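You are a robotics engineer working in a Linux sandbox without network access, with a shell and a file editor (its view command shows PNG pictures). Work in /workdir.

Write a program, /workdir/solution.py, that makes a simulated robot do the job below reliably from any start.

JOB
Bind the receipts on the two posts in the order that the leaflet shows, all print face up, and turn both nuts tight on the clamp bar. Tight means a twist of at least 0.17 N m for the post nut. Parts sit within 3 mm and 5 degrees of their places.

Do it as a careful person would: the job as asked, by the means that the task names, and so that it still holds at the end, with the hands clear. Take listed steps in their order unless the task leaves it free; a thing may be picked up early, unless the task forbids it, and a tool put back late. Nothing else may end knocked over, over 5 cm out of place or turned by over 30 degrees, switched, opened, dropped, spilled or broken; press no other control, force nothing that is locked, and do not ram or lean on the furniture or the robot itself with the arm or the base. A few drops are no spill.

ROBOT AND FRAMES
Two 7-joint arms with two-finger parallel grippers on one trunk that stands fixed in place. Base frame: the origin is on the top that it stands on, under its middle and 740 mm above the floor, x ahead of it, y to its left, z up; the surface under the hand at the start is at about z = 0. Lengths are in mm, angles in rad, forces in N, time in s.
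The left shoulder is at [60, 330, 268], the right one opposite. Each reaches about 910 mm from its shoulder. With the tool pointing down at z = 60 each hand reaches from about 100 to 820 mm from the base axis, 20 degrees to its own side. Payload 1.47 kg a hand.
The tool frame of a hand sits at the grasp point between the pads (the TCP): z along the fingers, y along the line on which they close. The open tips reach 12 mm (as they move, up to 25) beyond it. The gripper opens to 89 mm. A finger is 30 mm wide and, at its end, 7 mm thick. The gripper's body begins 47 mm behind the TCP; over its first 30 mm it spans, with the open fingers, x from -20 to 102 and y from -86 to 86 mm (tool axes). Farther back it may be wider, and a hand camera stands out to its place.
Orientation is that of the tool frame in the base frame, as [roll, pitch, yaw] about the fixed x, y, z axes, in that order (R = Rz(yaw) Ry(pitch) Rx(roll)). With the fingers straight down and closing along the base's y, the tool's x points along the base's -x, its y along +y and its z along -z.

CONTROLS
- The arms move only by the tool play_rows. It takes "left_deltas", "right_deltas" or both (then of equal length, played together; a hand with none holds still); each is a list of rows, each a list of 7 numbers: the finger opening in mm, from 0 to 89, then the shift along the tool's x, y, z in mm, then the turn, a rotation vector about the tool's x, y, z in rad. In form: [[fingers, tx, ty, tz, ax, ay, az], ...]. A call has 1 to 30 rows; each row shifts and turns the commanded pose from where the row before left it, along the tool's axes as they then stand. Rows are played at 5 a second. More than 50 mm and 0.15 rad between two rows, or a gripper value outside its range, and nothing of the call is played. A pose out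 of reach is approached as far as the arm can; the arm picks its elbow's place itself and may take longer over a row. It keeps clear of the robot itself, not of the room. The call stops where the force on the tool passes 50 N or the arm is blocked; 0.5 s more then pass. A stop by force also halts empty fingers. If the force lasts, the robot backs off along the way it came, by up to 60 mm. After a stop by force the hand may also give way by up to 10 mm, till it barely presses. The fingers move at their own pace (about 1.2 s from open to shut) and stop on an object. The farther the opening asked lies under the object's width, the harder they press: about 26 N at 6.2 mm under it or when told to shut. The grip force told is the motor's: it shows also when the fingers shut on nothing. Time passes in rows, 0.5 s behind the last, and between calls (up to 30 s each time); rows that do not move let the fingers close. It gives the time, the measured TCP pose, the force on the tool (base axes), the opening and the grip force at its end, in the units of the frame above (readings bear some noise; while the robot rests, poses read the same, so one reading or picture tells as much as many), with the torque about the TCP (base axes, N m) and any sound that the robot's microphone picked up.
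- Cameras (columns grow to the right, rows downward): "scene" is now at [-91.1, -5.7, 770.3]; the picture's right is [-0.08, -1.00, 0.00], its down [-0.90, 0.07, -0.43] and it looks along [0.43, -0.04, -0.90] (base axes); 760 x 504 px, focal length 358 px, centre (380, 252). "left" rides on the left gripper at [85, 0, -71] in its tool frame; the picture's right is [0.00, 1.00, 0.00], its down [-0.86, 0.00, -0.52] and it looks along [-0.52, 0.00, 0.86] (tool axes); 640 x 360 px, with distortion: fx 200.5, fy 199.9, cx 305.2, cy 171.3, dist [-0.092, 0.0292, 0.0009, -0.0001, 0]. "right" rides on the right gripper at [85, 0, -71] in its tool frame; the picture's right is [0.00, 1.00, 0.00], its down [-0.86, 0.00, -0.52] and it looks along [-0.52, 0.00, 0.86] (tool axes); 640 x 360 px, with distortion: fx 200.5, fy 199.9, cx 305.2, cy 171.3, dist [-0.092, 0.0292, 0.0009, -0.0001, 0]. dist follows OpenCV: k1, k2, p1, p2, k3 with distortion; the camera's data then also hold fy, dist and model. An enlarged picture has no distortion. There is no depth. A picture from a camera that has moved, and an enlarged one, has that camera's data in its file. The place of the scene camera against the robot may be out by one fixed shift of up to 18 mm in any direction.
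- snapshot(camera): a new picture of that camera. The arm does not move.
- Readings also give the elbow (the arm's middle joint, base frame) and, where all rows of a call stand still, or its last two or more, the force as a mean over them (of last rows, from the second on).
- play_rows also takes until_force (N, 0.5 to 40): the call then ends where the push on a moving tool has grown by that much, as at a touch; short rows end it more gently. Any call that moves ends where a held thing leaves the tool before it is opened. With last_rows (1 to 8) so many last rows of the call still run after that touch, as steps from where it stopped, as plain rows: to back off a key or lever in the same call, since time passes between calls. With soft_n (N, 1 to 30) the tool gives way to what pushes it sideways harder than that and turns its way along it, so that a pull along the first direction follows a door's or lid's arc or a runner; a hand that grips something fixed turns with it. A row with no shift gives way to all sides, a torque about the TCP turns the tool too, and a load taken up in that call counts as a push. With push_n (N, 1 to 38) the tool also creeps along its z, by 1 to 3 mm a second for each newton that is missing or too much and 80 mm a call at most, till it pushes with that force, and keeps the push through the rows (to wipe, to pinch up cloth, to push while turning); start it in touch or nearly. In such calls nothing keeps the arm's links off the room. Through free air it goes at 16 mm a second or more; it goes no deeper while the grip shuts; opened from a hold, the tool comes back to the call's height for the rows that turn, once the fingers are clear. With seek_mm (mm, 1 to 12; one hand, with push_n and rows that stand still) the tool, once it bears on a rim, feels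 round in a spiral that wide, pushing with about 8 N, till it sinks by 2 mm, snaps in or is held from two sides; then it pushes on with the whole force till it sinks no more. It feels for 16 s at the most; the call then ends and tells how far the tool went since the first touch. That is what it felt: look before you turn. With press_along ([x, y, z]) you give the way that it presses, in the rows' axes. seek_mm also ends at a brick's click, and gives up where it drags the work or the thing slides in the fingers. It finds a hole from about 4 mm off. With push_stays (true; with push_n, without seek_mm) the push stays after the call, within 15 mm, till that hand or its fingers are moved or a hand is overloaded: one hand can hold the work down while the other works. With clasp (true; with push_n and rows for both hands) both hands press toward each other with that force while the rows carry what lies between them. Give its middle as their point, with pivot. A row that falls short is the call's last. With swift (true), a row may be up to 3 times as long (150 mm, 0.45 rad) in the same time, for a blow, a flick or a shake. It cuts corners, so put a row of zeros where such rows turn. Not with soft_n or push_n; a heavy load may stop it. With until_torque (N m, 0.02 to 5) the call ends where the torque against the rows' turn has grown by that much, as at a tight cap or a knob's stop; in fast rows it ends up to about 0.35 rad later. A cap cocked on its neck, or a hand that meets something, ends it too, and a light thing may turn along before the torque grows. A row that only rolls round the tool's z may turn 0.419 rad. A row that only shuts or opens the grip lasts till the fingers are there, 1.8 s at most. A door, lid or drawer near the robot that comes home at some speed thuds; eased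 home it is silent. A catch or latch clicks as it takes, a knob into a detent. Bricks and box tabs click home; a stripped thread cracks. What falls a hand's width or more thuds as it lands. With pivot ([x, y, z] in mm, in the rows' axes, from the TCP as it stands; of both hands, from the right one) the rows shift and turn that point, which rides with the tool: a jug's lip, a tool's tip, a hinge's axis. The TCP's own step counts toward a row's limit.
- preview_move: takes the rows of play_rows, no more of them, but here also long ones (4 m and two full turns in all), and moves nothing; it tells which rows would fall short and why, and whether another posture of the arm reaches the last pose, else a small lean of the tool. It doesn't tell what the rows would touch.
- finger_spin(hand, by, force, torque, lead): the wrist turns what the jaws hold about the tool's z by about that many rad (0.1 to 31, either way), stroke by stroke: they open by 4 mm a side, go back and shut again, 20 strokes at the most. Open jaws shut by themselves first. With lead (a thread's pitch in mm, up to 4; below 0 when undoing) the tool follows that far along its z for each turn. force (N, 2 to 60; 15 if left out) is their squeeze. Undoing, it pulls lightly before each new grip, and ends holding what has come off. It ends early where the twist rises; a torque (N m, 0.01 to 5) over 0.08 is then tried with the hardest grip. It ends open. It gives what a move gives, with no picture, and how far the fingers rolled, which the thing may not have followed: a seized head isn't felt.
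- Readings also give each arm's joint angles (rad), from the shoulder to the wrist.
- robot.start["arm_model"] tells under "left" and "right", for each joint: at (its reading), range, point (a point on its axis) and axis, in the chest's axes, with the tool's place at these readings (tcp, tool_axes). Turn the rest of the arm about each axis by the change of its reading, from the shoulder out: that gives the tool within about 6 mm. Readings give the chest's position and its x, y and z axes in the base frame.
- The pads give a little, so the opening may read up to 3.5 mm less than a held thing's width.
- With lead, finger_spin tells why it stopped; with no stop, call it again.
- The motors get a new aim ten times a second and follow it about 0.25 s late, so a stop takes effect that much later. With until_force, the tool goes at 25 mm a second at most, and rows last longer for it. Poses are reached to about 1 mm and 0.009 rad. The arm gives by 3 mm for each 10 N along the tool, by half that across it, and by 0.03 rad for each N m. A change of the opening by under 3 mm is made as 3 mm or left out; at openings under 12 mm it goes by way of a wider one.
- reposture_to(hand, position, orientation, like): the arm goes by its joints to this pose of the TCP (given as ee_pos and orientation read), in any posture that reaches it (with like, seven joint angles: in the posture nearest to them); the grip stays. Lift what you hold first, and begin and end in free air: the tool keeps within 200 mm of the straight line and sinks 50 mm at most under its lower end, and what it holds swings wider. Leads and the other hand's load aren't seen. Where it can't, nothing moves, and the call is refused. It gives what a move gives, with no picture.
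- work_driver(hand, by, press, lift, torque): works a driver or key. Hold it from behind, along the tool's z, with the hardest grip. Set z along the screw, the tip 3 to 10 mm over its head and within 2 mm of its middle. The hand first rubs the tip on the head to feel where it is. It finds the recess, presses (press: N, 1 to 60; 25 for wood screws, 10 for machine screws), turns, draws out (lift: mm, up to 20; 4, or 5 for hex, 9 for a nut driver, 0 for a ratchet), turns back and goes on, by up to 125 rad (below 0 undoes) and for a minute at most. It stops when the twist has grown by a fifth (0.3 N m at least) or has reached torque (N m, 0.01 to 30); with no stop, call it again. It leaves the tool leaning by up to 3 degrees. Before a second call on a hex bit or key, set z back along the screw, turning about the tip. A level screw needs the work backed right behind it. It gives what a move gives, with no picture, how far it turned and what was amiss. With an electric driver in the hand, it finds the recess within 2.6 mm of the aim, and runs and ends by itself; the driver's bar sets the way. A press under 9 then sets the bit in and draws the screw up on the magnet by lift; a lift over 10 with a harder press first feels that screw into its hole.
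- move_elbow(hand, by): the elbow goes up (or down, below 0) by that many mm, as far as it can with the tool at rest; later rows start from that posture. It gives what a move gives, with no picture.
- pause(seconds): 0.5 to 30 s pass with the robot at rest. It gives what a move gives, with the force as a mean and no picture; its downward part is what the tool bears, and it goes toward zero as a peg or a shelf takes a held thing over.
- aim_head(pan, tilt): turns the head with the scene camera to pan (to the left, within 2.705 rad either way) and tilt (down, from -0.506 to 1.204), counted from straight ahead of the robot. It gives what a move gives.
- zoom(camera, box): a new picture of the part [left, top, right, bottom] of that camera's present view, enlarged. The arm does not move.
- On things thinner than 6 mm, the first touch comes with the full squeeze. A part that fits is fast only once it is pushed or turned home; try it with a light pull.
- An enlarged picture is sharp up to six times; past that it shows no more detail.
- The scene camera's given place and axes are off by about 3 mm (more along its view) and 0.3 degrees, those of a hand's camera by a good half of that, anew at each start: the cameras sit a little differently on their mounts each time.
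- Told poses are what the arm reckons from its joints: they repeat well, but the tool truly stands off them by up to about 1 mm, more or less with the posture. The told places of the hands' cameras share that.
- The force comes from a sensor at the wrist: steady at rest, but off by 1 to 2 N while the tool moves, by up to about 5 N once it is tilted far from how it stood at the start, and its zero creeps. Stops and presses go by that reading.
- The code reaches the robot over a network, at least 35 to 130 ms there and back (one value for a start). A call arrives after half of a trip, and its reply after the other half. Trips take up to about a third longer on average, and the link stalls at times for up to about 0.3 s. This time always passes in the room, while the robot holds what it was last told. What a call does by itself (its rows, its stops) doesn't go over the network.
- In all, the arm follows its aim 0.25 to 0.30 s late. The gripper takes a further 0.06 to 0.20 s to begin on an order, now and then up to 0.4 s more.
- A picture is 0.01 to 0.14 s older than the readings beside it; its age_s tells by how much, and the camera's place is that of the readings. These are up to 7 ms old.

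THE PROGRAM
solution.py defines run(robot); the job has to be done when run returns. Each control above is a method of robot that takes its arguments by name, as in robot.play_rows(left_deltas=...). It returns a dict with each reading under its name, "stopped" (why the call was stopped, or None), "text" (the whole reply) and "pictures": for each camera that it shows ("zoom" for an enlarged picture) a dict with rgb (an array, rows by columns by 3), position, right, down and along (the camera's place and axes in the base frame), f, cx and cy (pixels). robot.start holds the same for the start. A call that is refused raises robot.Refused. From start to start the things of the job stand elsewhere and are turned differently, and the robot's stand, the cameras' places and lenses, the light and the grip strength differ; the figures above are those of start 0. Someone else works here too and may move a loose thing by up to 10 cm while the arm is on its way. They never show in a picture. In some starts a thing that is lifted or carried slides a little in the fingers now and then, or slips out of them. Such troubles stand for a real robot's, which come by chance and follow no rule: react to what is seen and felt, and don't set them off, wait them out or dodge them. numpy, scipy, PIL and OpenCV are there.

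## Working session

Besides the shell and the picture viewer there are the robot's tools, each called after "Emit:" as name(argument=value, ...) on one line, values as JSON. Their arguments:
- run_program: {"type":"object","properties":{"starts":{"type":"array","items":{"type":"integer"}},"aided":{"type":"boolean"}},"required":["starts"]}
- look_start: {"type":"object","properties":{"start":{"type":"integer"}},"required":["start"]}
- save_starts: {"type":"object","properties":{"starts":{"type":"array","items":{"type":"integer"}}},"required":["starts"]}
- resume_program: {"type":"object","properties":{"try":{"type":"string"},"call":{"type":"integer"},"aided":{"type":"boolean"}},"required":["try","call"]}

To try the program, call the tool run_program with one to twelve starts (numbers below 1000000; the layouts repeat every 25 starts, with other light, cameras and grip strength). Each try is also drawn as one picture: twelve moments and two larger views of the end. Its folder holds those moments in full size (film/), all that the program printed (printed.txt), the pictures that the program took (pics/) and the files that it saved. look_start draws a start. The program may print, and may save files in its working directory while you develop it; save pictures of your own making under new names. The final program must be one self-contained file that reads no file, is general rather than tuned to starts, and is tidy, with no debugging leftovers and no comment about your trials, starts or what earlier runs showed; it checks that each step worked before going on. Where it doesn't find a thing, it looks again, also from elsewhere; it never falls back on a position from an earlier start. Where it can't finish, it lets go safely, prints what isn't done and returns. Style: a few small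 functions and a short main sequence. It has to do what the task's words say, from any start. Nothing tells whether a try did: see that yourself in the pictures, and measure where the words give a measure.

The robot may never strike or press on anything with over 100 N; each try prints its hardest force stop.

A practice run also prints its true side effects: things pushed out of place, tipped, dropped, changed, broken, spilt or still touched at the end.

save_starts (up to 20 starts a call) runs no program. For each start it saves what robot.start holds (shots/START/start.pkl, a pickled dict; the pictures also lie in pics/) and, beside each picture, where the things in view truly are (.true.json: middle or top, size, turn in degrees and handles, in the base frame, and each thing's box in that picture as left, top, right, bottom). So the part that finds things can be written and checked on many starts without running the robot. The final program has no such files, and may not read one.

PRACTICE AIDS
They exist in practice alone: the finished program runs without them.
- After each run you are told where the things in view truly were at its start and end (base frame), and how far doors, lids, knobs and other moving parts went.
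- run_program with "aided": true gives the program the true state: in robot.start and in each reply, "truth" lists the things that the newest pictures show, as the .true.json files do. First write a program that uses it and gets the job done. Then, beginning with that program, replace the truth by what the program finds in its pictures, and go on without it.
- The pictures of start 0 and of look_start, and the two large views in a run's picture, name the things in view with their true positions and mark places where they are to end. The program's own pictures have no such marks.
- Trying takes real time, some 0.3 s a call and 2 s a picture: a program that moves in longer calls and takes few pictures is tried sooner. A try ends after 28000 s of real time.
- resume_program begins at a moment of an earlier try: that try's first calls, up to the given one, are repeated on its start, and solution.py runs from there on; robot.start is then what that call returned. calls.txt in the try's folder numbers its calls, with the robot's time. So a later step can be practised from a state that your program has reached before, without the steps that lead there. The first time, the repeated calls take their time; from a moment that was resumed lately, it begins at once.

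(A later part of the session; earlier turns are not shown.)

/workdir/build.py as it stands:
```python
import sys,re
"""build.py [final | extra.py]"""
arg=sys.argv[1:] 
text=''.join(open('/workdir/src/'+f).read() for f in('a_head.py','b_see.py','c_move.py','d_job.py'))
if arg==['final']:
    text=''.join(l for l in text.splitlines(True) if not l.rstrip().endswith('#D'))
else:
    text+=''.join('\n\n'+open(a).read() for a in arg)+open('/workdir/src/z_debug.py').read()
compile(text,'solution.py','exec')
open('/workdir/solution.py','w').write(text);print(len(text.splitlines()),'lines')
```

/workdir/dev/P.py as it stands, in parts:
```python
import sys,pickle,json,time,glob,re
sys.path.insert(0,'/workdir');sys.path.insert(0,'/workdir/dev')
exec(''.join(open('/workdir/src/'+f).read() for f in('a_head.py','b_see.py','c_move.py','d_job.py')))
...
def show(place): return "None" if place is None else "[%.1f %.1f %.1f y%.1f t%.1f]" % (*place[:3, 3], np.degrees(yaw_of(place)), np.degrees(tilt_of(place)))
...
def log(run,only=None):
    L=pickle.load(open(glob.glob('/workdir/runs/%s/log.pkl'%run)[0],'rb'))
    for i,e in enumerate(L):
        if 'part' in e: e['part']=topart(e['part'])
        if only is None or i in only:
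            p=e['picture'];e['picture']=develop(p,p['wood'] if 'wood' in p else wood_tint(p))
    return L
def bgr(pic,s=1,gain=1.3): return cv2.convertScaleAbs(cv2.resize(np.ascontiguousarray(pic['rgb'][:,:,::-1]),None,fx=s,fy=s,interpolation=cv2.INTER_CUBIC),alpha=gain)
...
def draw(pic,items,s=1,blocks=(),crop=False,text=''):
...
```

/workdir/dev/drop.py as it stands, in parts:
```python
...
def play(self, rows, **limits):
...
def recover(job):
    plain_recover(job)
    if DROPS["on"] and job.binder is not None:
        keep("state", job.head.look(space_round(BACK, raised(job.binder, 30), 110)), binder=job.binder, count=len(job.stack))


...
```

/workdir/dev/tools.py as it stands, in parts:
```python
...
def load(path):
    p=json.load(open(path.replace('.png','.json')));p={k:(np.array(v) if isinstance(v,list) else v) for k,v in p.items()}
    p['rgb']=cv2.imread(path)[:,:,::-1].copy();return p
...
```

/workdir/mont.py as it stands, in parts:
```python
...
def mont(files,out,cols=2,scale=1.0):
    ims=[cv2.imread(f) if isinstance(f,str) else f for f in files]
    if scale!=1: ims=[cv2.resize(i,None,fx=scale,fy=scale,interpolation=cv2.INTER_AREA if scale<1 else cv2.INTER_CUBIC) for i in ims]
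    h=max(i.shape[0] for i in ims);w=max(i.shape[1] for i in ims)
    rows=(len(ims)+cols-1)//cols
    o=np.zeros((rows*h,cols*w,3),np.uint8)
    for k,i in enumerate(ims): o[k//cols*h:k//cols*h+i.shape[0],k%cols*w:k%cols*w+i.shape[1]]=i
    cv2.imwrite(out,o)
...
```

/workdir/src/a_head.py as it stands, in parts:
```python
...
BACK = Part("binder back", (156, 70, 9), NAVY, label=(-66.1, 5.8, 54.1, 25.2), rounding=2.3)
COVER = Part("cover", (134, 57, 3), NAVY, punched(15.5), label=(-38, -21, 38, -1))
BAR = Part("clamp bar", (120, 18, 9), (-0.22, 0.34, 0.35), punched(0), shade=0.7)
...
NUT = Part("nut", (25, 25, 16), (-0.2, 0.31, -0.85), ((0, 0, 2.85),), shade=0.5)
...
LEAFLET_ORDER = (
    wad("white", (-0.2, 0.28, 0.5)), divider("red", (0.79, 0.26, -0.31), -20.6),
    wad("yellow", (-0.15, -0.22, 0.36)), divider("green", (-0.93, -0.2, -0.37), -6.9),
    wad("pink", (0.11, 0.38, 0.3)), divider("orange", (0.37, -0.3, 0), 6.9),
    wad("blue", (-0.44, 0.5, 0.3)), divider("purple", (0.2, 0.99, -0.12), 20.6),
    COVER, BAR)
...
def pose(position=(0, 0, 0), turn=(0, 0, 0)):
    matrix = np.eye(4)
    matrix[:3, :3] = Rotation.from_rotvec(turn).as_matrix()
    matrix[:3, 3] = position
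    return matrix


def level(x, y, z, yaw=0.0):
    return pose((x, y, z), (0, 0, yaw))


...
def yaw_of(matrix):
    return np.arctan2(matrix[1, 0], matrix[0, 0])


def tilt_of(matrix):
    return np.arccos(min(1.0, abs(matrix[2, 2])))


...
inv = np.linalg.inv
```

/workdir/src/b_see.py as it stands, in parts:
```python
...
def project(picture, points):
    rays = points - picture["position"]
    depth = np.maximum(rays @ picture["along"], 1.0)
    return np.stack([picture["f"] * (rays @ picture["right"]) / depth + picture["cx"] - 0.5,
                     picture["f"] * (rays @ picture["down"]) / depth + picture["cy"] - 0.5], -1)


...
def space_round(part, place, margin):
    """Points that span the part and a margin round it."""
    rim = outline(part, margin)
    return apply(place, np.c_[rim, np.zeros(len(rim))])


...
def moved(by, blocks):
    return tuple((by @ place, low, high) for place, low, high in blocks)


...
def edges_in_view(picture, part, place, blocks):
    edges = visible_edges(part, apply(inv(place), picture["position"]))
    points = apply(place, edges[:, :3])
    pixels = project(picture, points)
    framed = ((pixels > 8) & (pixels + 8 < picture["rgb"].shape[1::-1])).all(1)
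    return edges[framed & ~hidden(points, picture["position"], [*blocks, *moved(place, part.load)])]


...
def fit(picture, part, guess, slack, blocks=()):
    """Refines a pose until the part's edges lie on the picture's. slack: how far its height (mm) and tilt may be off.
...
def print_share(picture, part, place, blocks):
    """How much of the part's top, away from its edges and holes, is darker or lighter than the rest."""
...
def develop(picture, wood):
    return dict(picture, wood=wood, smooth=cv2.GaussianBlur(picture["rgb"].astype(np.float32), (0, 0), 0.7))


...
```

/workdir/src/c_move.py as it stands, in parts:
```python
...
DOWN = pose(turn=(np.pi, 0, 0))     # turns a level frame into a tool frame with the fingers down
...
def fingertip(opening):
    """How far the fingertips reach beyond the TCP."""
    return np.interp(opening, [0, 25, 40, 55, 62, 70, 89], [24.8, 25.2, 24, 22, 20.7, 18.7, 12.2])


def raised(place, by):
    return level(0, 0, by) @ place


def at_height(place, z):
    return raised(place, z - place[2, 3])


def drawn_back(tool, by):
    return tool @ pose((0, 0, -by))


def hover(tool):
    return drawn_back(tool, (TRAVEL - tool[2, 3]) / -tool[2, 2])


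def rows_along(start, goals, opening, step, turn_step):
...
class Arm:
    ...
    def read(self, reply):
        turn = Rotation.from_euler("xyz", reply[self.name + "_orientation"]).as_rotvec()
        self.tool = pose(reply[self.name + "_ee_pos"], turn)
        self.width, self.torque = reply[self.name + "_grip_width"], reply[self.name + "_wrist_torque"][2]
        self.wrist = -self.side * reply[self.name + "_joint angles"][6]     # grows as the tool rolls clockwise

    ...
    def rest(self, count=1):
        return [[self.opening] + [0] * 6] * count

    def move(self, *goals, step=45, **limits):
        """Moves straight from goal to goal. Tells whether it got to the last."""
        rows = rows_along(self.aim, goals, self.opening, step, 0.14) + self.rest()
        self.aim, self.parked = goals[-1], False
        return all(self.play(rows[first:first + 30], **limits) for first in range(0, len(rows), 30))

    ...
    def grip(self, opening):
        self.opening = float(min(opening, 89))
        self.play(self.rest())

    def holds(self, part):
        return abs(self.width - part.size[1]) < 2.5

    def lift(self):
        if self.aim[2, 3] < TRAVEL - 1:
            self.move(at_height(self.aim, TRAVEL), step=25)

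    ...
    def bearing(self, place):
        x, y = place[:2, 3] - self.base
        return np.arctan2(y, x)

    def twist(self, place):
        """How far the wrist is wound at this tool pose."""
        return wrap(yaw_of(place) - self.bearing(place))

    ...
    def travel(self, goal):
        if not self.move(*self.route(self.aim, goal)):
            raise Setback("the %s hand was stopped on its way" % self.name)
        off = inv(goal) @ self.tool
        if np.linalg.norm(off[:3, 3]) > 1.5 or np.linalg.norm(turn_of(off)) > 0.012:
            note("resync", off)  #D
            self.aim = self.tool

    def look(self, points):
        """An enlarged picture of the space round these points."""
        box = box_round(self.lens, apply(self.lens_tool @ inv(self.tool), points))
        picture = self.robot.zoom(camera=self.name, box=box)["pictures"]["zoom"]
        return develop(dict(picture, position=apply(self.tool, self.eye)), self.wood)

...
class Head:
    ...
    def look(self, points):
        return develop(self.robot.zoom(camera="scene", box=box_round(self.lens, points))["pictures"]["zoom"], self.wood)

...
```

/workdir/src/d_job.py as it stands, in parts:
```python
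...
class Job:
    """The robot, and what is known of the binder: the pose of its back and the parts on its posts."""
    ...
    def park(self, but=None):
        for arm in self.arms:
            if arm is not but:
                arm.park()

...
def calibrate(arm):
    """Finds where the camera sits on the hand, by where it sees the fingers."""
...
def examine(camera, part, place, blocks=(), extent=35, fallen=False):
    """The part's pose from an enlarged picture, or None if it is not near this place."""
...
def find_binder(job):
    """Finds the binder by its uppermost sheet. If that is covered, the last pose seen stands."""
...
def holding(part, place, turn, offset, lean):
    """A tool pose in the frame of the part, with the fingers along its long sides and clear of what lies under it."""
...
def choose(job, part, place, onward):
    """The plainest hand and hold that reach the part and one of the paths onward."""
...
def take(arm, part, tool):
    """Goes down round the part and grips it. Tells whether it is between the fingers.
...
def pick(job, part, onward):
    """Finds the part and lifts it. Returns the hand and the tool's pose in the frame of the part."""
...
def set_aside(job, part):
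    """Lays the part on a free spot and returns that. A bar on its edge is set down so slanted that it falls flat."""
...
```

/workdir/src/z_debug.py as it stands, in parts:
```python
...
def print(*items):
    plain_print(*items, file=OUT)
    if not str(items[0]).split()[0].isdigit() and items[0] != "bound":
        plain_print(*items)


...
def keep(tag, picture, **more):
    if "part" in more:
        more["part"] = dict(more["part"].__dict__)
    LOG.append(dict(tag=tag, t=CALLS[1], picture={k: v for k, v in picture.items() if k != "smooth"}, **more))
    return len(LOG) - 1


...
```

View /workdir/view/a.png

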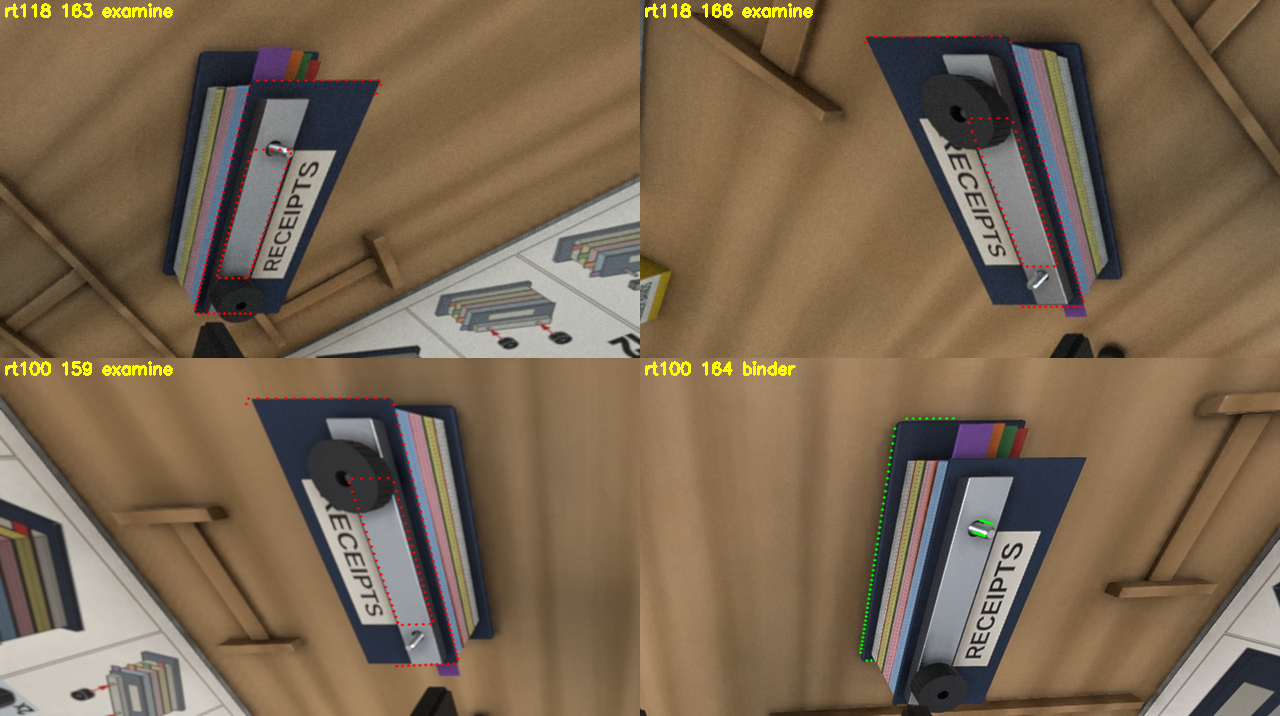

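```bash
cd /workdir; cat > /tmp/a.py <<'E'
import sys;sys.path.insert(0,'/workdir/dev')
from P import *
for r,i in(('037_start118',163),('037_start118',166),('037_start100',159)):
    e=log(r,[i])[i];pl,sh=fit(e['picture'],e['part'],e['place'],(10,.003),e['blocks']);ed=edges_in_view(e['picture'],e['part'],pl,e['blocks'])
    print(show(pl),np.array(sh),np.unique(ed[:,6],return_counts=True))
E
python /tmp/a.py; for s in 101 109 122 105; do echo == $s; grep -B1 "on posts\|^DROP" runs/037_start$s/notes.txt | grep "posts\|DROP" | cut -c1-100 | awk '/posts \[/{p=$0;next} /DROP/{print;next} {print p " || " $0}' | sed 's/  */ /g' | cut -c1-170 | head -14; done
```

```text
[331.9 -58.0 64.6 y138.2 t0.1] [0.99 0.39] (array([0., 2.]), array([97, 44]))
[331.4 -58.5 64.4 y138.1 t0.2] [1.   0.19] (array([0., 2.]), array([102,  26]))
[307.9 -73.2 65.3 y88.0 t0.2] [1.   0.23] (array([0., 2.]), array([102,  44]))
== 101
 96 #71 posts [0.91 0.71] [351.5 -121.3 8.0 y-84.5 t0.1] 17 || 96 #71 on posts white wad [-0.2 -0.6 1.3 y-0.2 t0.0]
 146 #111 posts [1. 0.81] [350.7 -121.5 9.1 y-84.5 t0.0] 27 || 146 #111 on posts red divider [0.7 0.1 -0.7 y0.1 t0.1]
DROP over [350.2 -116.6 125.1 y95.5 t0.2] #133
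 488 #329 posts [1. 0.73] [351.6 -121.5 9.0 y-84.3 t0.0] 83 || 488 #329 on posts yellow wad [0.2 -0.3 0.2 y0.4 t0.0]
DROP over [350.3 -114.6 119.3 y95.5 t1.2] #351
DROP transit [268.3 -113.5 149.3 y-4.0 t4.6] #464
 878 #559 posts [1. 0.96] [350.7 -121.7 8.7 y-84.7 t0.0] 162 || 878 #559 on posts green divider [0.8 0.4 -2.1 y179.8 t0.0]
DROP over [351.9 -115.4 124.4 y-84.7 t0.4] #581
== 109
DROP over [289.5 -46.7 130.5 y88.5 t0.4] #56
 141 #108 posts [1. 0.73] [290.5 -52.3 9.7 y-91.2 t0.0] 32 || 141 #108 on posts white wad [0.5 -0.2 -0.2 y-0.6 t0.0]
DROP over [290.5 -46.3 120.3 y88.7 t0.8] #130
DROP transit [257.8 -30.2 148.8 y8.4 t1.2] #161
 302 #222 posts [1. 0.75] [290.4 -52.2 9.5 y-91.4 t0.0] 63 || 302 #222 on posts red divider [0.3 -0.2 -0.8 y0.1 t0.1]
 352 #261 posts [1. 0.75] [290.6 -52.5 9.0 y-91.3 t0.1] 73 || 352 #261 on posts yellow wad [-0.0 -1.2 0.4 y-0.2 t0.1]
DROP over [291.1 -46.4 119.2 y88.5 t0.7] #283
== 122
 89 #71 posts [0.81 1. ] [294.9 33.6 9.5 y100.8 t0.0] 17 || 89 #71 on posts white wad [0.1 -0.2 -0.7 y0.0 t0.1]
 155 #111 posts [1. 1.] [292.6 31.2 8.9 y101.0 t0.0] 27 || 155 #111 on posts red divider [0.4 -0.3 -1.2 y-0.7 t0.0]
 202 #152 posts [1. 0.98] [293.8 31.5 8.7 y100.9 t0.0] 37 || 202 #152 on posts yellow wad [-0.1 1.7 0.7 y0.1 t1.7]
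 247 #191 posts [1. 0.98] [292.6 31.4 8.9 y100.9 t0.0] 47 || 247 #191 on posts green divider [-0.3 0.4 -0.5 y0.2 t0.1]
 295 #230 posts [0.78 1. ] [292.2 30.4 9.5 y100.8 t0.0] 57 || 295 #230 on posts pink wad [-0.0 0.7 -0.7 y-0.0 t0.1]
DROP over [295.0 18.5 119.7 y101.0 t14.4] #273
 408 #323 posts [0.89 1. ] [293.3 31.2 8.6 y101.0 t0.0] 82 || 408 #323 on posts orange divider [-0.1 -0.3 -0.5 y0.5 t0.0]
DROP tips [292.8 24.3 112.4 y-79.0 t0.8] #348
 449 #355 posts [0.96 0.81] [292.8 31.2 8.2 y100.9 t0.0] 92 || 449 #355 on posts blue wad [-0.4 0.4 0.9 y0.5 t1.2]
DROP over [293.4 25.7 117.9 y-79.5 t0.4] #377
 496 #390 posts [0.95 0.77] [293.6 31.5 8.8 y100.9 t0.1] 105 || 496 #390 on posts purple divider [-1.9 0.6 1.0 y0.3 t0.0]
 539 #425 posts [1. 0.98] [292.9 30.0 9.3 y100.9 t0.0] 115 || 539 #425 on posts cover [0.3 -0.3 0.0 y-0.2 t0.1]
DROP over [277.7 20.9 127.8 y100.8 t0.1] #449
 584 #462 posts [0.97 1. ] [293.2 31.6 9.2 y100.9 t0.0] 128 || 584 #462 on posts clamp bar [-6.2 -14.7 7.9 y-0.2 t0.1]
== 105
DROP over [303.0 -138.9 125.6 y-90.1 t0.4] #56
DROP over [304.2 -139.1 125.8 y-89.6 t0.4] #91
 208 #156 posts [0.76 1. ] [304.9 -145.5 9.8 y-90.1 t0.0] 47 || 208 #156 on posts white wad [0.2 0.6 -0.7 y-0.0 t1.2]
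DROP tips [304.7 -138.8 108.3 y-89.8 t0.9] #181
 245 #188 posts [1. 0.96] [304.2 -144.8 10.0 y-90.0 t0.0] 57 || 245 #188 on posts red divider [0.3 -0.3 -1.1 y0.2 t0.1]
 294 #227 posts [0.99 0.85] [304.1 -146.0 8.8 y-90.3 t0.0] 67 || 294 #227 on posts yellow wad [-0.0 -0.2 -0.2 y0.0 t0.1]
DROP tips [304.6 -138.4 109.7 y-89.6 t0.6] #252
 334 #259 posts [1. 0.94] [304.7 -144.4 10.0 y-90.0 t0.1] 77 || 334 #259 on posts green divider [-0.7 0.7 -1.6 y-0.1 t0.1]
 380 #298 posts [1. 1.] [303.2 -145.1 9.7 y-90.1 t0.1] 87 || 380 #298 on posts pink wad [0.0 -0.1 -0.4 y-0.1 t0.1]
DROP over [304.2 -109.0 121.0 y-91.0 t14.1] #340
```

```bash
cd /workdir; cat > /tmp/a.py <<'E'
import sys;sys.path.insert(0,'/workdir/dev')
from P import *
ims=[]
for r,i in(('037_start118',163),('037_start118',166)):
    e=log(r,[i])[i];pl,sh=fit(e['picture'],e['part'],e['place'],(10,.003),e['blocks'])
    ims.append(draw(e['picture'],[(e['part'],pl,1)],2,e['blocks'],crop=True))
mont(ims,'view/a.png',2)
E
python /tmp/a.py
```

```text
(no output)
```

View /workdir/view/a.png

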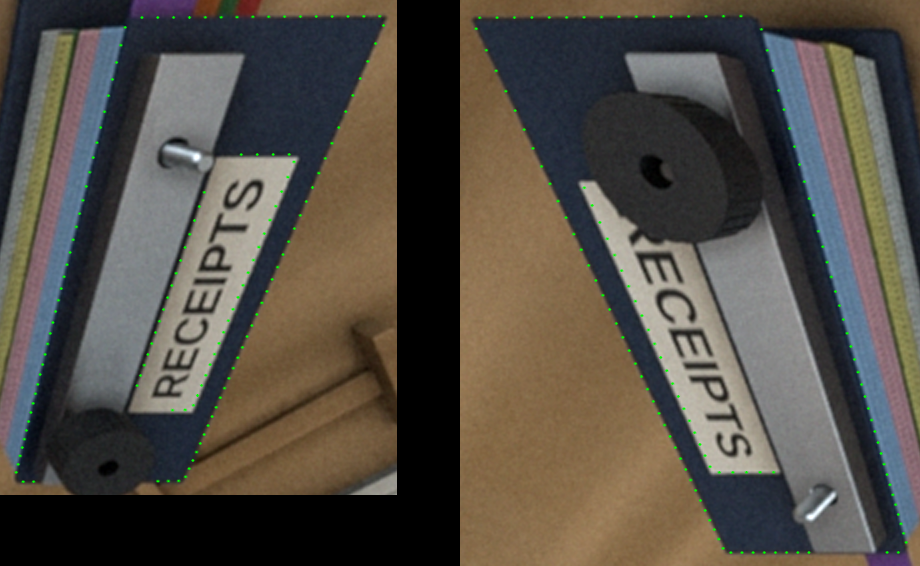

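```bash
cd /workdir; cat > /tmp/a.py <<'E'
import sys;sys.path.insert(0,'/workdir/dev')
from P import *
import collections
R=collections.defaultdict(list);keepers=[]
for d in sorted(glob.glob('/workdir/runs/037_*')):
    r=d.split('/')[-1];L=log(r,[])
    for i,e in enumerate(L):
        pl=e.get('found') if e['tag']=='examine' else e.get('place') if e['tag']=='held' else None
        if pl is None or e['part'].size[0]<125 or e['part']==BACK: continue
        head=e['picture']['position'][2]>600
        if head: continue
        p=develop(e['picture'],e['picture']['wood'])
        v=print_share(p,e['part'],pl,[*e['blocks'],*moved(pl,e['part'].load)])
        R[(e['part'].name,e['tag'])].append((round(v,3),r[-3:],i))
for k in sorted(R):
    v=sorted(R[k]);print(k,len(v),'med %.3f'%v[len(v)//2][0],' '.join('%.3f/%s:%d'%x for x in v[:7]))
E
python /tmp/a.py
```

```text
('blue wad', 'examine') 27 med 0.255 0.107/100:98 0.124/118:107 0.125/100:103 0.125/100:104 0.165/100:110 0.202/100:91 0.214/103:82
('blue wad', 'held') 12 med 0.280 0.182/100:99 0.184/100:102 0.236/103:83 0.248/103:86 0.265/114:90 0.274/114:87 0.280/122:86
('cover', 'examine') 111 med 0.215 0.083/103:167 0.100/118:225 0.102/118:242 0.132/114:147 0.187/115:7 0.190/100:13 0.192/100:118
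('cover', 'held') 12 med 0.206 0.198/100:122 0.200/100:119 0.203/114:107 0.204/114:110 0.205/122:112 0.206/112:142 0.206/122:109
('green divider', 'examine') 117 med 0.081 0.000/101:130 0.000/101:135 0.000/101:139 0.000/101:140 0.000/101:149 0.000/101:150 0.000/109:84
('green divider', 'held') 26 med 0.093 0.000/101:151 0.000/101:156 0.000/101:159 0.002/101:153 0.086/114:54 0.088/114:51 0.089/121:64
('orange divider', 'examine') 84 med 0.069 0.000/122:75 0.000/122:80 0.000/122:81 0.007/105:182 0.011/105:125 0.013/105:144 0.016/105:178
('orange divider', 'held') 23 med 0.071 0.000/122:76 0.000/122:79 0.050/105:104 0.058/105:162 0.060/105:150 0.061/105:154 0.061/105:158
('pink wad', 'examine') 68 med 0.073 0.000/101:178 0.000/101:179 0.000/101:180 0.000/101:181 0.000/101:182 0.000/101:191 0.000/101:192
('pink wad', 'held') 20 med 0.276 0.000/101:193 0.000/101:197 0.059/101:169 0.210/100:72 0.230/100:75 0.242/105:81 0.242/105:84
('purple divider', 'examine') 24 med 0.094 0.091/100:120 0.093/112:131 0.093/112:143 0.093/114:96 0.093/114:102 0.093/114:108 0.093/118:105
('purple divider', 'held') 12 med 0.093 0.056/122:99 0.086/114:97 0.086/114:100 0.090/112:135 0.090/122:96 0.093/112:132 0.093/118:109
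('red divider', 'examine') 80 med 0.096 0.000/109:48 0.006/109:44 0.011/109:43 0.041/115:105 0.060/115:24 0.064/115:25 0.068/115:32
('red divider', 'held') 29 med 0.099 0.074/109:39 0.091/114:28 0.091/121:44 0.092/114:25 0.092/114:34 0.094/112:45 0.094/114:31
('white wad', 'examine') 67 med 0.187 0.000/105:23 0.000/109:23 0.000/109:30 0.000/109:31 0.000/109:37 0.000/109:58 0.018/109:18
('white wad', 'held') 32 med 0.230 0.000/105:24 0.000/109:24 0.000/109:26 0.000/109:29 0.075/105:14 0.105/105:27 0.109/109:14
('yellow wad', 'examine') 72 med 0.142 0.000/101:38 0.000/101:39 0.000/101:43 0.000/101:44 0.000/101:45 0.000/101:46 0.000/101:47
('yellow wad', 'held') 26 med 0.205 0.000/101:72 0.000/101:74 0.000/101:77 0.000/101:80 0.134/101:34 0.168/105:64 0.172/100:38
```

```bash
cd /workdir; cp -r src src_v4; cat > dev/x11.py <<'E'
def pinch(arm, part, tool, mode, value):
    arm.opening = part.size[1] + (6 if mode == "near" else 10)
    growth = fingertip(part.size[1]) - fingertip(arm.opening)
    arm.move(drawn_back(tool, 14))
    arm.move(drawn_back(tool, -growth - 1), until_force=4)
    short = growth - (inv(tool) @ arm.tool)[2, 3]
    touch = arm.tool
    if mode in ("pos", "near"):
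        arm.move(drawn_back(tool, short - value))
        arm.opening = part.size[1] - 7
        reply = arm.robot.play_rows(**{arm.name + "_deltas": arm.rest()})
    else:
        arm.opening = part.size[1] - 7
        reply = arm.robot.play_rows(**{arm.name + "_deltas": [[part.size[1] + 10] + [0] * 6] * 4 + arm.rest(6)}, push_n=value)
    arm.read(reply)
    if mode == "push" or reply["stopped"]:
        arm.aim = arm.tool
    w, F, z = arm.width, reply[arm.name + "_ft_force"], (inv(touch) @ arm.tool)[2, 3]
    at = arm.aim
    arm.move(raised(arm.aim, 12), step=6)
    ok = arm.holds(part)
    arm.move(raised(at, 0.5), step=6)
    arm.grip(part.size[1] + 10)
    return ok, "short %.1f dz %.1f w %.1f F %s %s" % (short, z, w, F, reply["stopped"] or "")


def run(robot):
    job = Job(robot)
    for arm in job.arms:
        calibrate(arm)
    find_binder(job)
    set_aside(job, COVER)
    for part in (LEAFLET_ORDER[1],):
        place = set_aside(job, part)
        place = at_height(place, part.size[2])
        arm, grasp = choose(job, part, place, lambda arm, hold: [[hover(place @ hold)]])
        for lean in (0, 0.15, 0.3, 0.5):
            for mode, value in (("pos", 0.3), ("pos", 1.3), ("pos", 2.5), ("near", 0.3), ("near", 1.3), ("push", 2), ("push", 5), ("push", 10)):
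                arm.opening = 89
                arm.move(hover(place @ holding(part, place, grasp[0], 0, lean)))
                found = examine(arm, part, place)
                if found is None:
                    print("lost"); return
                place = level(*found[:2, 3], part.size[2], yaw_of(found))
                ok, text = pinch(arm, part, place @ holding(part, place, grasp[0], 0, lean), mode, value)
                print("RES", arm.name, lean, mode, value, "OK" if ok else "miss", text)
                arm.move(hover(arm.aim))
E
python build.py dev/x11.py
```

```text
1341 lines
```

Emit:
run_program(starts=[0])

```text
start 0: the program ran to its end; ended at 514 s after 373 calls; force stops 0; side effects: none; picture: runs/038_start0/film.png
truly, at the start (base frame, mm): binder back middle [305.0, -68.0, 44.0], turned 91.0 degrees; receipt wad middle [306.0, 291.0, 6.0], turned -82.0 degrees; tab divider middle [309.0, -259.0, 13.0], turned -88.0 degrees; receipt wad middle [133.0, 201.0, 6.0], turned -93.0 degrees; tab divider middle [479.0, -254.0, 13.0], turned -88.0 degrees; receipt wad middle [443.0, 196.0, 6.0], turned -85.0 degrees; tab divider middle [224.0, -261.0, 13.0], turned -88.0 degrees; receipt wad middle [140.0, -77.0, 6.0], turned -158.0 degrees; tab divider middle [394.0, -256.0, 13.0], turned -88.0 degrees; binder cover middle [449.0, -15.0, 11.0], turned -107.0 degrees; clamp bar middle [377.0, 24.0, 5.0], turned -91.0 degrees; post nut middle [40.0, -223.0, 8.0], turned 110.0 degrees; post nut middle [308.0, 115.0, 8.0], turned 137.0 degrees; divider rest middle [352.0, -250.0, 6.0], turned -88.0 degrees; leaflet middle [632.0, -50.0, 133.0], turned -92.0 degrees; cover rest middle [475.0, -40.0, 6.0], turned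 -90.0 degrees
truly, at the end (base frame, mm): binder back middle [305.0, -68.0, 44.0], turned 91.0 degrees; receipt wad middle [306.0, 291.0, 6.0], turned -82.0 degrees; tab divider middle [247.0, 198.0, 1.0], turned 139.0 degrees; receipt wad middle [133.0, 201.0, 6.0], turned -93.0 degrees; tab divider middle [479.0, -254.0, 13.0], turned -88.0 degrees; receipt wad middle [443.0, 196.0, 6.0], turned -85.0 degrees; tab divider middle [224.0, -261.0, 13.0], turned -88.0 degrees; receipt wad middle [140.0, -77.0, 6.0], turned -158.0 degrees; tab divider middle [394.0, -256.0, 13.0], turned -88.0 degrees; binder cover middle [207.0, 63.0, 2.0], turned 45.0 degrees; clamp bar middle [377.0, 24.0, 5.0], turned -91.0 degrees; post nut middle [40.0, -223.0, 8.0], turned 110.0 degrees; post nut middle [308.0, 115.0, 8.0], turned 137.0 degrees; thumb nut middle [230.0, 335.0, 8.0], turned -90.0 degrees; cover rest middle [475.0, -40.0, 6.0], turned -90.0 degrees; rubber band carton middle [532.0, 290.0, 13.0], turned -93.0 degrees
ded pose is now the measured one
RES left 0 near 0.3 miss short 0.4 dz -3.2 w 48.4 F [-1.8, 0.2, 8.9] 
RES left 0 near 1.3 miss short 0.5 dz -4.0 w 48.4 F [0.2, -0.2, -0.2] stopped in row 1 (left hand): the held thing left the tool; the commanded pose is now the measured one
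RES left 0 push 2 miss short 0.4 dz -4.2 w 48.4 F [-1.1, 1.1, 7.9] stopped in row 5 (left hand): the held thing left the tool; the commanded pose is now the measured one
RES left 0 push 5 miss short 0.4 dz -5.2 w 48.0 F [-0.1, -0.1, -0.3] stopped in row 5 (left hand): the held thing left the tool; the commanded pose is now the measured one
RES left 0 push 10 miss short 0.4 dz -5.3 w 48.0 F [-0.4, 0.0, -0.1] stopped in row 6 (left hand): the held thing left the tool; the commanded pose is now the measured one
RES left 0.15 pos 0.3 OK short 0.4 dz -2.4 w 54.5 F [-1.0, -0.1, 3.2] 
RES left 0.15 pos 1.3 OK short 0.3 dz -2.4 w 54.8 F [-1.3, 0.6, 6.8] 
RES left 0.15 pos 2.5 OK short 0.4 dz -2.4 w 54.5 F [-0.7, 0.3, 9.8] 
RES left 0.15 near 0.3 OK short 0.5 dz -1.5 w 54.5 F [0.1, -0.2, 3.0] 
RES left 0.15 near 1.3 OK short 0.5 dz -1.1 w 54.5 F [-0.1, -0.3, 2.7] 
RES left 0.15 push 2 OK short 0.4 dz -2.5 w 54.8 F [-0.9, -0.1, 3.4] 
RES left 0.15 push 5 OK short 0.2 dz -2.6 w 54.8 F [-1.5, -0.7, 6.6] 
RES left 0.15 push 10 OK short 1.7 dz -1.2 w 54.8 F [0.3, -0.1, 6.7] 
RES left 0.3 pos 0.3 OK short 0.1 dz -2.9 w 54.5 F [-0.1, -1.1, 3.4] 
RES left 0.3 pos 1.3 OK short 0.5 dz -2.3 w 54.8 F [-0.2, 0.0, 3.7] 
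RES left 0.3 pos 2.5 OK short 0.2 dz -2.8 w 54.8 F [-1.6, 1.0, 12.1] 
RES left 0.3 near 0.3 OK short 0.3 dz -1.8 w 54.8 F [-0.7, 0.2, 4.0] 
RES left 0.3 near 1.3 OK short 0.2 dz -1.6 w 54.8 F [-1.7, -0.3, 8.2] 
RES left 0.3 push 2 OK short 0.4 dz -2.1 w 54.8 F [0.2, 0.0, 3.6] 
RES left 0.3 push 5 OK short 0.2 dz -2.7 w 54.8 F [0.2, -0.8, 3.4] 
RES left 0.3 push 10 OK short 0.3 dz -2.8 w 54.5 F [0.2, 0.7, 8.2] 
RES left 0.5 pos 0.3 OK short -0.2 dz -2.8 w 54.8 F [-0.8, -0.3, 4.0] 
RES left 0.5 pos 1.3 OK short 0.2 dz -2.6 w 54.8 F [0.3, -0.9, 3.4] 
RES left 0.5 pos 2.5 OK short 0.5 dz -2.4 w 54.8 F [-0.3, 0.5, 7.3] 
RES left 0.5 near 0.3 OK short 0.5 dz -1.0 w 54.8 F [-0.7, -0.2, 4.0] 
RES left 0.5 near 1.3 OK short 0.0 dz -1.6 w 54.8 F [-0.1, 0.7, 7.3] 
RES left 0.5 push 2 OK short 0.3 dz -2.3 w 54.8 F [-0.4, 0.1, 3.8] 
RES left 0.5 push 5 OK short 0.8 dz -2.3 w 54.8 F [0.1, 0.0, 3.3] 
RES left 0.5 push 10 OK short 0.3 dz -2.4 w 54.8 F [0.3, 0.7, 11.1] 
end: robot time 514, calls 373, cpu 19
```

```bash
cd /workdir; cat > dev/x12.py <<'E'
def truth_of(reply, name):
    return [t for t in reply.get("truth", []) if name in t.get("name", "")]


def run(robot):
    job = Job(robot)
    rng = np.random.default_rng(3)
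    for arm in job.arms:
        calibrate(arm)
    find_binder(job)
    set_aside(job, COVER)
    for part, name in [(NUT, "post nut")] * 12 + [(BAR, "clamp bar")] * 6:
        try:
            arm, hold = pick(job, part, lambda arm, hold: [[level(250, 100, 150, arm.bearing(level(250, 100, 0))) @ DOWN]] if tilt_of(hold) < 0.1 else [])
        except Setback as trouble:
            print("lost", trouble); recover(job); continue
        angle = rng.uniform(0, 6.28)
        way = 80 * np.array([np.cos(angle), np.sin(angle)])
        middle = np.array([230, 170]) if part == NUT else np.array([200, 180])
        yaw = arm.bearing(level(*middle, 0))
        arm.travel(level(*(middle - way), 150, yaw) @ DOWN)
        rows = rows_along(arm.aim, [level(*(middle + way), 150, yaw + 0.5) @ DOWN], arm.opening, 41, 0.14)
        rows = [[arm.opening if i < 1 else 45] + r[1:] for i, r in enumerate(rows)]
        arm.opening = 45
        arm.play(rows); arm.aim = arm.tool
        job.held = None
        job.park()
        picture = robot.snapshot(camera="scene")
        things = truth_of(picture, name)
        print("RES", name, [(t.get("middle"), t.get("size")) for t in things])
        near = min(things, key=lambda t: np.linalg.norm(np.array(t["middle"][:2]) - middle))
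        arm.opening = 89
        at = level(*near["middle"][:2], 16, arm.bearing(level(*near["middle"])))
        arm.travel(at_height(at, 150) @ DOWN)
        keep("state", arm.look(space_round(part, at, 20)), truth=near)
E
python build.py dev/x12.py; python -c "
import json;print(json.load(open('shots/0/pics/000_scene.true.json')) if 0 else '')"; ls shots/0 shots/0/pics | head -12; head -c 600 shots/0/pics/*scene.true.json
```

```text
1329 lines

shots/0:
pics
start.pkl

shots/0/pics:
000_left.json
000_left.png
000_left.true.json
000_right.json
000_right.png
000_right.true.json
000_scene.json
{"time_s": 0.0, "things": [{"name": "binder back", "centre": [305.0, -68.0, 44.0], "size": [156.0, 70.0, 87.0], "yaw": 91.0, "tilt": 0, "foot_top_z": [0.0, 87.0], "box": [362, 221, 428, 252]}, {"name": "receipt wad", "centre": [306.0, 291.0, 6.0], "size": [130.0, 55.0, 12.0], "yaw": -82.0, "tilt": 0, "foot_top_z": [0.0, 12.0], "box": [219, 230, 276, 262]}, {"name": "tab divider", "centre": [309.0, -259.0, 13.0], "size": [144.0, 55.0, 2.0], "yaw": -88.0, "tilt": 0, "foot_top_z": [12.0, 14.0], "box": [441, 216, 503, 240]}, {"name": "receipt wad", "centre": [133.0, 201.0, 6.0], "size": [130.0, 55
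```

```bash
cd /workdir; sed -i 's/t.get("middle"), t.get("size")/t["centre"], t["tilt"]/; s/t\["middle"\]/t["centre"]/; s/near\["middle"\]/near["centre"]/g' dev/x12.py; python build.py dev/x12.py; python -c "
import json
for t in json.load(open('shots/0/pics/000_scene.true.json'))['things']: print(t['name'],t['centre'],t['size'],t['yaw'],t['tilt'],[k for k in t if k not in('name','centre','size','yaw','tilt','box','foot_top_z')])" | tail -32
```

```text
1329 lines
binder back [305.0, -68.0, 44.0] [156.0, 70.0, 87.0] 91.0 0 []
receipt wad [306.0, 291.0, 6.0] [130.0, 55.0, 12.0] -82.0 0 []
tab divider [309.0, -259.0, 13.0] [144.0, 55.0, 2.0] -88.0 0 []
receipt wad [133.0, 201.0, 6.0] [130.0, 55.0, 12.0] -93.0 0 []
tab divider [479.0, -254.0, 13.0] [144.0, 55.0, 2.0] -88.0 0 []
receipt wad [443.0, 196.0, 6.0] [130.0, 55.0, 12.0] -85.0 0 []
tab divider [224.0, -261.0, 13.0] [144.0, 55.0, 2.0] -88.0 0 []
receipt wad [140.0, -77.0, 6.0] [130.0, 55.0, 12.0] -158.0 0 []
tab divider [394.0, -256.0, 13.0] [144.0, 55.0, 2.0] -88.0 0 []
binder cover [449.0, -15.0, 11.0] [134.0, 57.0, 3.0] -107.0 7 []
clamp bar [377.0, 24.0, 5.0] [120.0, 18.0, 9.0] -91.0 0 []
post nut [40.0, -223.0, 8.0] [25.0, 25.0, 16.0] 110.0 0 []
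post nut [308.0, 115.0, 8.0] [25.0, 25.0, 16.0] 137.0 0 []
divider rest [352.0, -250.0, 6.0] [112.0, 320.0, 12.0] -88.0 0 []
leaflet [632.0, -50.0, 133.0] [420.0, 193.0, 265.0] -92.0 0 []
cover rest [475.0, -40.0, 6.0] [112.0, 64.0, 12.0] -90.0 0 []
```

Emit:
run_program(starts=[0], aided=true)

```text
start 0: the program ran to its end; ended at 298 s after 502 calls; force stops 0; side effects: rb bar was dropped, not set down; picture: runs/039_start0/film.png
truly, at the start (base frame, mm): binder back middle [305.0, -68.0, 44.0], turned 91.0 degrees; receipt wad middle [306.0, 291.0, 6.0], turned -82.0 degrees; tab divider middle [309.0, -259.0, 13.0], turned -88.0 degrees; receipt wad middle [133.0, 201.0, 6.0], turned -93.0 degrees; tab divider middle [479.0, -254.0, 13.0], turned -88.0 degrees; receipt wad middle [443.0, 196.0, 6.0], turned -85.0 degrees; tab divider middle [224.0, -261.0, 13.0], turned -88.0 degrees; receipt wad middle [140.0, -77.0, 6.0], turned -158.0 degrees; tab divider middle [394.0, -256.0, 13.0], turned -88.0 degrees; binder cover middle [449.0, -15.0, 11.0], turned -107.0 degrees; clamp bar middle [377.0, 24.0, 5.0], turned -91.0 degrees; post nut middle [40.0, -223.0, 8.0], turned 110.0 degrees; post nut middle [308.0, 115.0, 8.0], turned 137.0 degrees; divider rest middle [352.0, -250.0, 6.0], turned -88.0 degrees; leaflet middle [632.0, -50.0, 133.0], turned -92.0 degrees; cover rest middle [475.0, -40.0, 6.0], turned -90.0 degrees
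truly, at the end (base frame, mm): binder back middle [305.0, -68.0, 44.0], turned 91.0 degrees; receipt wad middle [306.0, 291.0, 6.0], turned -82.0 degrees; tab divider middle [309.0, -259.0, 13.0], turned -88.0 degrees; receipt wad middle [134.0, 201.0, 6.0], turned -93.0 degrees; tab divider middle [479.0, -254.0, 13.0], turned -88.0 degrees; receipt wad middle [443.0, 196.0, 6.0], turned -85.0 degrees; tab divider middle [224.0, -261.0, 13.0], turned -88.0 degrees; receipt wad middle [140.0, -77.0, 6.0], turned -158.0 degrees; tab divider middle [394.0, -256.0, 13.0], turned -88.0 degrees; binder cover middle [207.0, 64.0, 2.0], turned 45.0 degrees; clamp bar middle [231.0, 160.0, 5.0], turned -36.0 degrees; post nut middle [40.0, -223.0, 8.0], turned 110.0 degrees; post nut middle [308.0, 115.0, 8.0], turned 137.0 degrees; thumb nut middle [230.0, 335.0, 8.0], turned -90.0 degrees; thumb nut middle [230.0, 395.0, 8.0], turned -90.0 degrees; print head middle [305.0, 455.0, 6.0], turned -90.0 degrees
lost no hand reaches the nut
lost no hand reaches the nut
lost no hand reaches the nut
lost no hand reaches the nut
lost no hand reaches the nut
lost no hand reaches the nut
lost no hand reaches the nut
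lost no hand reaches the nut
lost no hand reaches the nut
lost no hand reaches the nut
lost no hand reaches the nut
lost no hand reaches the nut
RES clamp bar [([196.0, 179.0, 12.0], 7)]
RES clamp bar [([202.0, 184.0, 11.0], 7)]
RES clamp bar [([192.0, 183.0, 5.0], 0)]
RES clamp bar [([152.0, 151.0, 17.0], 0)]
RES clamp bar [([210.0, 169.0, 6.0], 2)]
RES clamp bar [([231.0, 160.0, 5.0], 0)]
end: robot time 298, calls 502, cpu 24
```

```bash
cd /workdir; cat > dev/x12.py <<'E'
def run(robot):
    job = Job(robot)
    rng = np.random.default_rng(3)
    arm = job.arms[1]
    calibrate(arm)
    job.arms[0].park()
    near, part, middle = dict(centre=[308, 115, 8], yaw=0, tilt=0), NUT, np.array([270, 130])
    for i in range(16):
        x, y, z = near["centre"]
        arm.opening = 45
        yaw = arm.bearing(level(x, y, 0))
        tool = level(x, y, z + 8, yaw) @ holding(NUT, level(0, 0, 16), 0, 0, 0)
        arm.travel(hover(tool))
        if not take(arm, NUT, tool):
            tool = tool @ pose(turn=(0, 0, 1.57 * np.sign(-arm.twist(tool) + 1e-3)))
            arm.travel(hover(tool))
            if not take(arm, NUT, tool):
                print("miss", arm.width)
        arm.lift()
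        angle = rng.uniform(0, 6.28)
        way = 80 * np.array([np.cos(angle), np.sin(angle)])
        yaw = arm.bearing(level(*middle, 0))
        arm.travel(level(*(middle - way), 150, yaw) @ DOWN)
        rows = rows_along(arm.aim, [level(*(middle + way), 150, yaw + 0.5) @ DOWN], arm.opening, 41, 0.14)
        rows = [[45] + r[1:] for i, r in enumerate(rows)]
        arm.opening = 45
        arm.play(rows + arm.rest(4)); arm.aim = arm.tool
        arm.opening = 89
        arm.travel(level(*middle, 220, yaw) @ DOWN)
        things = [t for t in robot.snapshot(camera="left")["truth"] if t["name"] == "post nut"]
        near = min(things, key=lambda t: np.linalg.norm(np.array(t["centre"][:2]) - middle))
        print("RES", near["centre"], near["tilt"], near["yaw"])
        at = level(*near["centre"][:2], near["centre"][2] + 8, arm.bearing(level(*near["centre"])))
        arm.travel(at_height(at, 150) @ DOWN)
        keep("state", arm.look(space_round(part, at, 20)), truth=near)
E
python build.py dev/x12.py
```

```text
1329 lines
```

Emit:
run_program(starts=[0], aided=true)

```text
start 0: the program crashed; ended at 48 s after 27 calls; force stops 0; side effects: none; picture: runs/040_start0/film.png
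truly, at the start (base frame, mm): binder back middle [305.0, -68.0, 44.0], turned 91.0 degrees; receipt wad middle [306.0, 291.0, 6.0], turned -82.0 degrees; tab divider middle [309.0, -259.0, 13.0], turned -88.0 degrees; receipt wad middle [133.0, 201.0, 6.0], turned -93.0 degrees; tab divider middle [479.0, -254.0, 13.0], turned -88.0 degrees; receipt wad middle [443.0, 196.0, 6.0], turned -85.0 degrees; tab divider middle [224.0, -261.0, 13.0], turned -88.0 degrees; receipt wad middle [140.0, -77.0, 6.0], turned -158.0 degrees; tab divider middle [394.0, -256.0, 13.0], turned -88.0 degrees; binder cover middle [449.0, -15.0, 11.0], turned -107.0 degrees; clamp bar middle [377.0, 24.0, 5.0], turned -91.0 degrees; post nut middle [40.0, -223.0, 8.0], turned 110.0 degrees; post nut middle [308.0, 115.0, 8.0], turned 137.0 degrees; divider rest middle [352.0, -250.0, 6.0], turned -88.0 degrees; leaflet middle [632.0, -50.0, 133.0], turned -92.0 degrees; cover rest middle [475.0, -40.0, 6.0], turned -90.0 degrees
truly, at the end (base frame, mm): 
RES [240.0, 130.0, 12.0] 90 167.0
end: robot time 48, calls 27, cpu 0
Traceback (most recent call last):
  File "solution.py", line 1326, in run
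    plain_run(Spy(robot))
    ~~~~~~~~~^^^^^^^^^^^^
  File "solution.py", line 1254, in run
    near = min(things, key=lambda t: np.linalg.norm(np.array(t["centre"][:2]) - middle))
ValueError: min() iterable argument is empty
```

```bash
cd /workdir; python - <<'E'
s=open('dev/x12.py').read()
s=s.replace('''        things = [t for t in robot.snapshot(camera="left")["truth"] if t["name"] == "post nut"]
''','''        robot.pause(seconds=2)
        things = [t for t in robot.snapshot(camera="left")["truth"] if t["name"] == "post nut" and t["centre"][1] > -150]
        if not things:
            arm.park()
            things = [t for t in robot.snapshot(camera="scene")["truth"] if t["name"] == "post nut" and t["centre"][1] > -150]
''')
open('dev/x12.py','w').write(s)
E
python build.py dev/x12.py
```

```text
1333 lines
```

Emit:
run_program(starts=[0], aided=true)

```text
start 0: the program crashed; ended at 365 s after 202 calls; force stops 0; side effects: none; picture: runs/041_start0/film.png
truly, at the start (base frame, mm): binder back middle [305.0, -68.0, 44.0], turned 91.0 degrees; receipt wad middle [306.0, 291.0, 6.0], turned -82.0 degrees; tab divider middle [309.0, -259.0, 13.0], turned -88.0 degrees; receipt wad middle [133.0, 201.0, 6.0], turned -93.0 degrees; tab divider middle [479.0, -254.0, 13.0], turned -88.0 degrees; receipt wad middle [443.0, 196.0, 6.0], turned -85.0 degrees; tab divider middle [224.0, -261.0, 13.0], turned -88.0 degrees; receipt wad middle [140.0, -77.0, 6.0], turned -158.0 degrees; tab divider middle [394.0, -256.0, 13.0], turned -88.0 degrees; binder cover middle [449.0, -15.0, 11.0], turned -107.0 degrees; clamp bar middle [377.0, 24.0, 5.0], turned -91.0 degrees; post nut middle [40.0, -223.0, 8.0], turned 110.0 degrees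; post nut middle [308.0, 115.0, 8.0], turned 137.0 degrees; divider rest middle [352.0, -250.0, 6.0], turned -88.0 degrees; leaflet middle [632.0, -50.0, 133.0], turned -92.0 degrees; cover rest middle [475.0, -40.0, 6.0], turned -90.0 degrees
truly, at the end (base frame, mm): 
RES [237.0, 111.0, 8.0] 0 140.0
RES [265.0, 76.0, 8.0] 0 165.0
RES [383.0, 220.0, 8.0] 0 111.0
RES [278.0, 164.0, 12.0] 90 60.0
RES [208.0, 158.0, 12.0] 90 -112.0
RES [307.0, 46.0, 12.0] 90 -34.0
RES [264.0, 202.0, 12.0] 90 62.0
RES [375.0, -64.0, 8.0] 0 -151.0
RES [365.0, 282.0, 12.0] 90 64.0
RES [343.0, 107.0, 8.0] 180 81.0
RES [264.0, 69.0, 8.0] 180 166.0
RES [239.0, 15.0, 12.0] 90 152.0
RES [379.0, 269.0, 8.0] 180 -101.0
end: robot time 365, calls 202, cpu 1
Traceback (most recent call last):
  File "solution.py", line 1330, in run
    plain_run(Spy(robot))
    ~~~~~~~~~^^^^^^^^^^^^
  File "solution.py", line 1258, in run
    near = min(things, key=lambda t: np.linalg.norm(np.array(t["centre"][:2]) - middle))
ValueError: min() iterable argument is empty
```

```bash
cd /workdir; cat > /tmp/a.py <<'E'
import sys;sys.path.insert(0,'/workdir/dev')
from P import *
L=log('041_start0');ims=[]
for i,e in enumerate(L):
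    if e['tag']=='state':
        c=project(e['picture'],np.array([e['truth']['centre']]))[0].astype(int);im=bgr(e['picture'],1,1.9)
        im=cv2.copyMakeBorder(im,200,200,200,200,0)[c[1]+90:c[1]+310,c[0]+90:c[0]+310].copy()
        cv2.putText(im,'%d t%d y%d'%(i,e['truth']['tilt'],e['truth']['yaw']),(4,16),0,.55,(0,255,255),2);ims.append(im)
mont(ims,'view/a.png',5)
E
python /tmp/a.py
```

```text
(no output)
```

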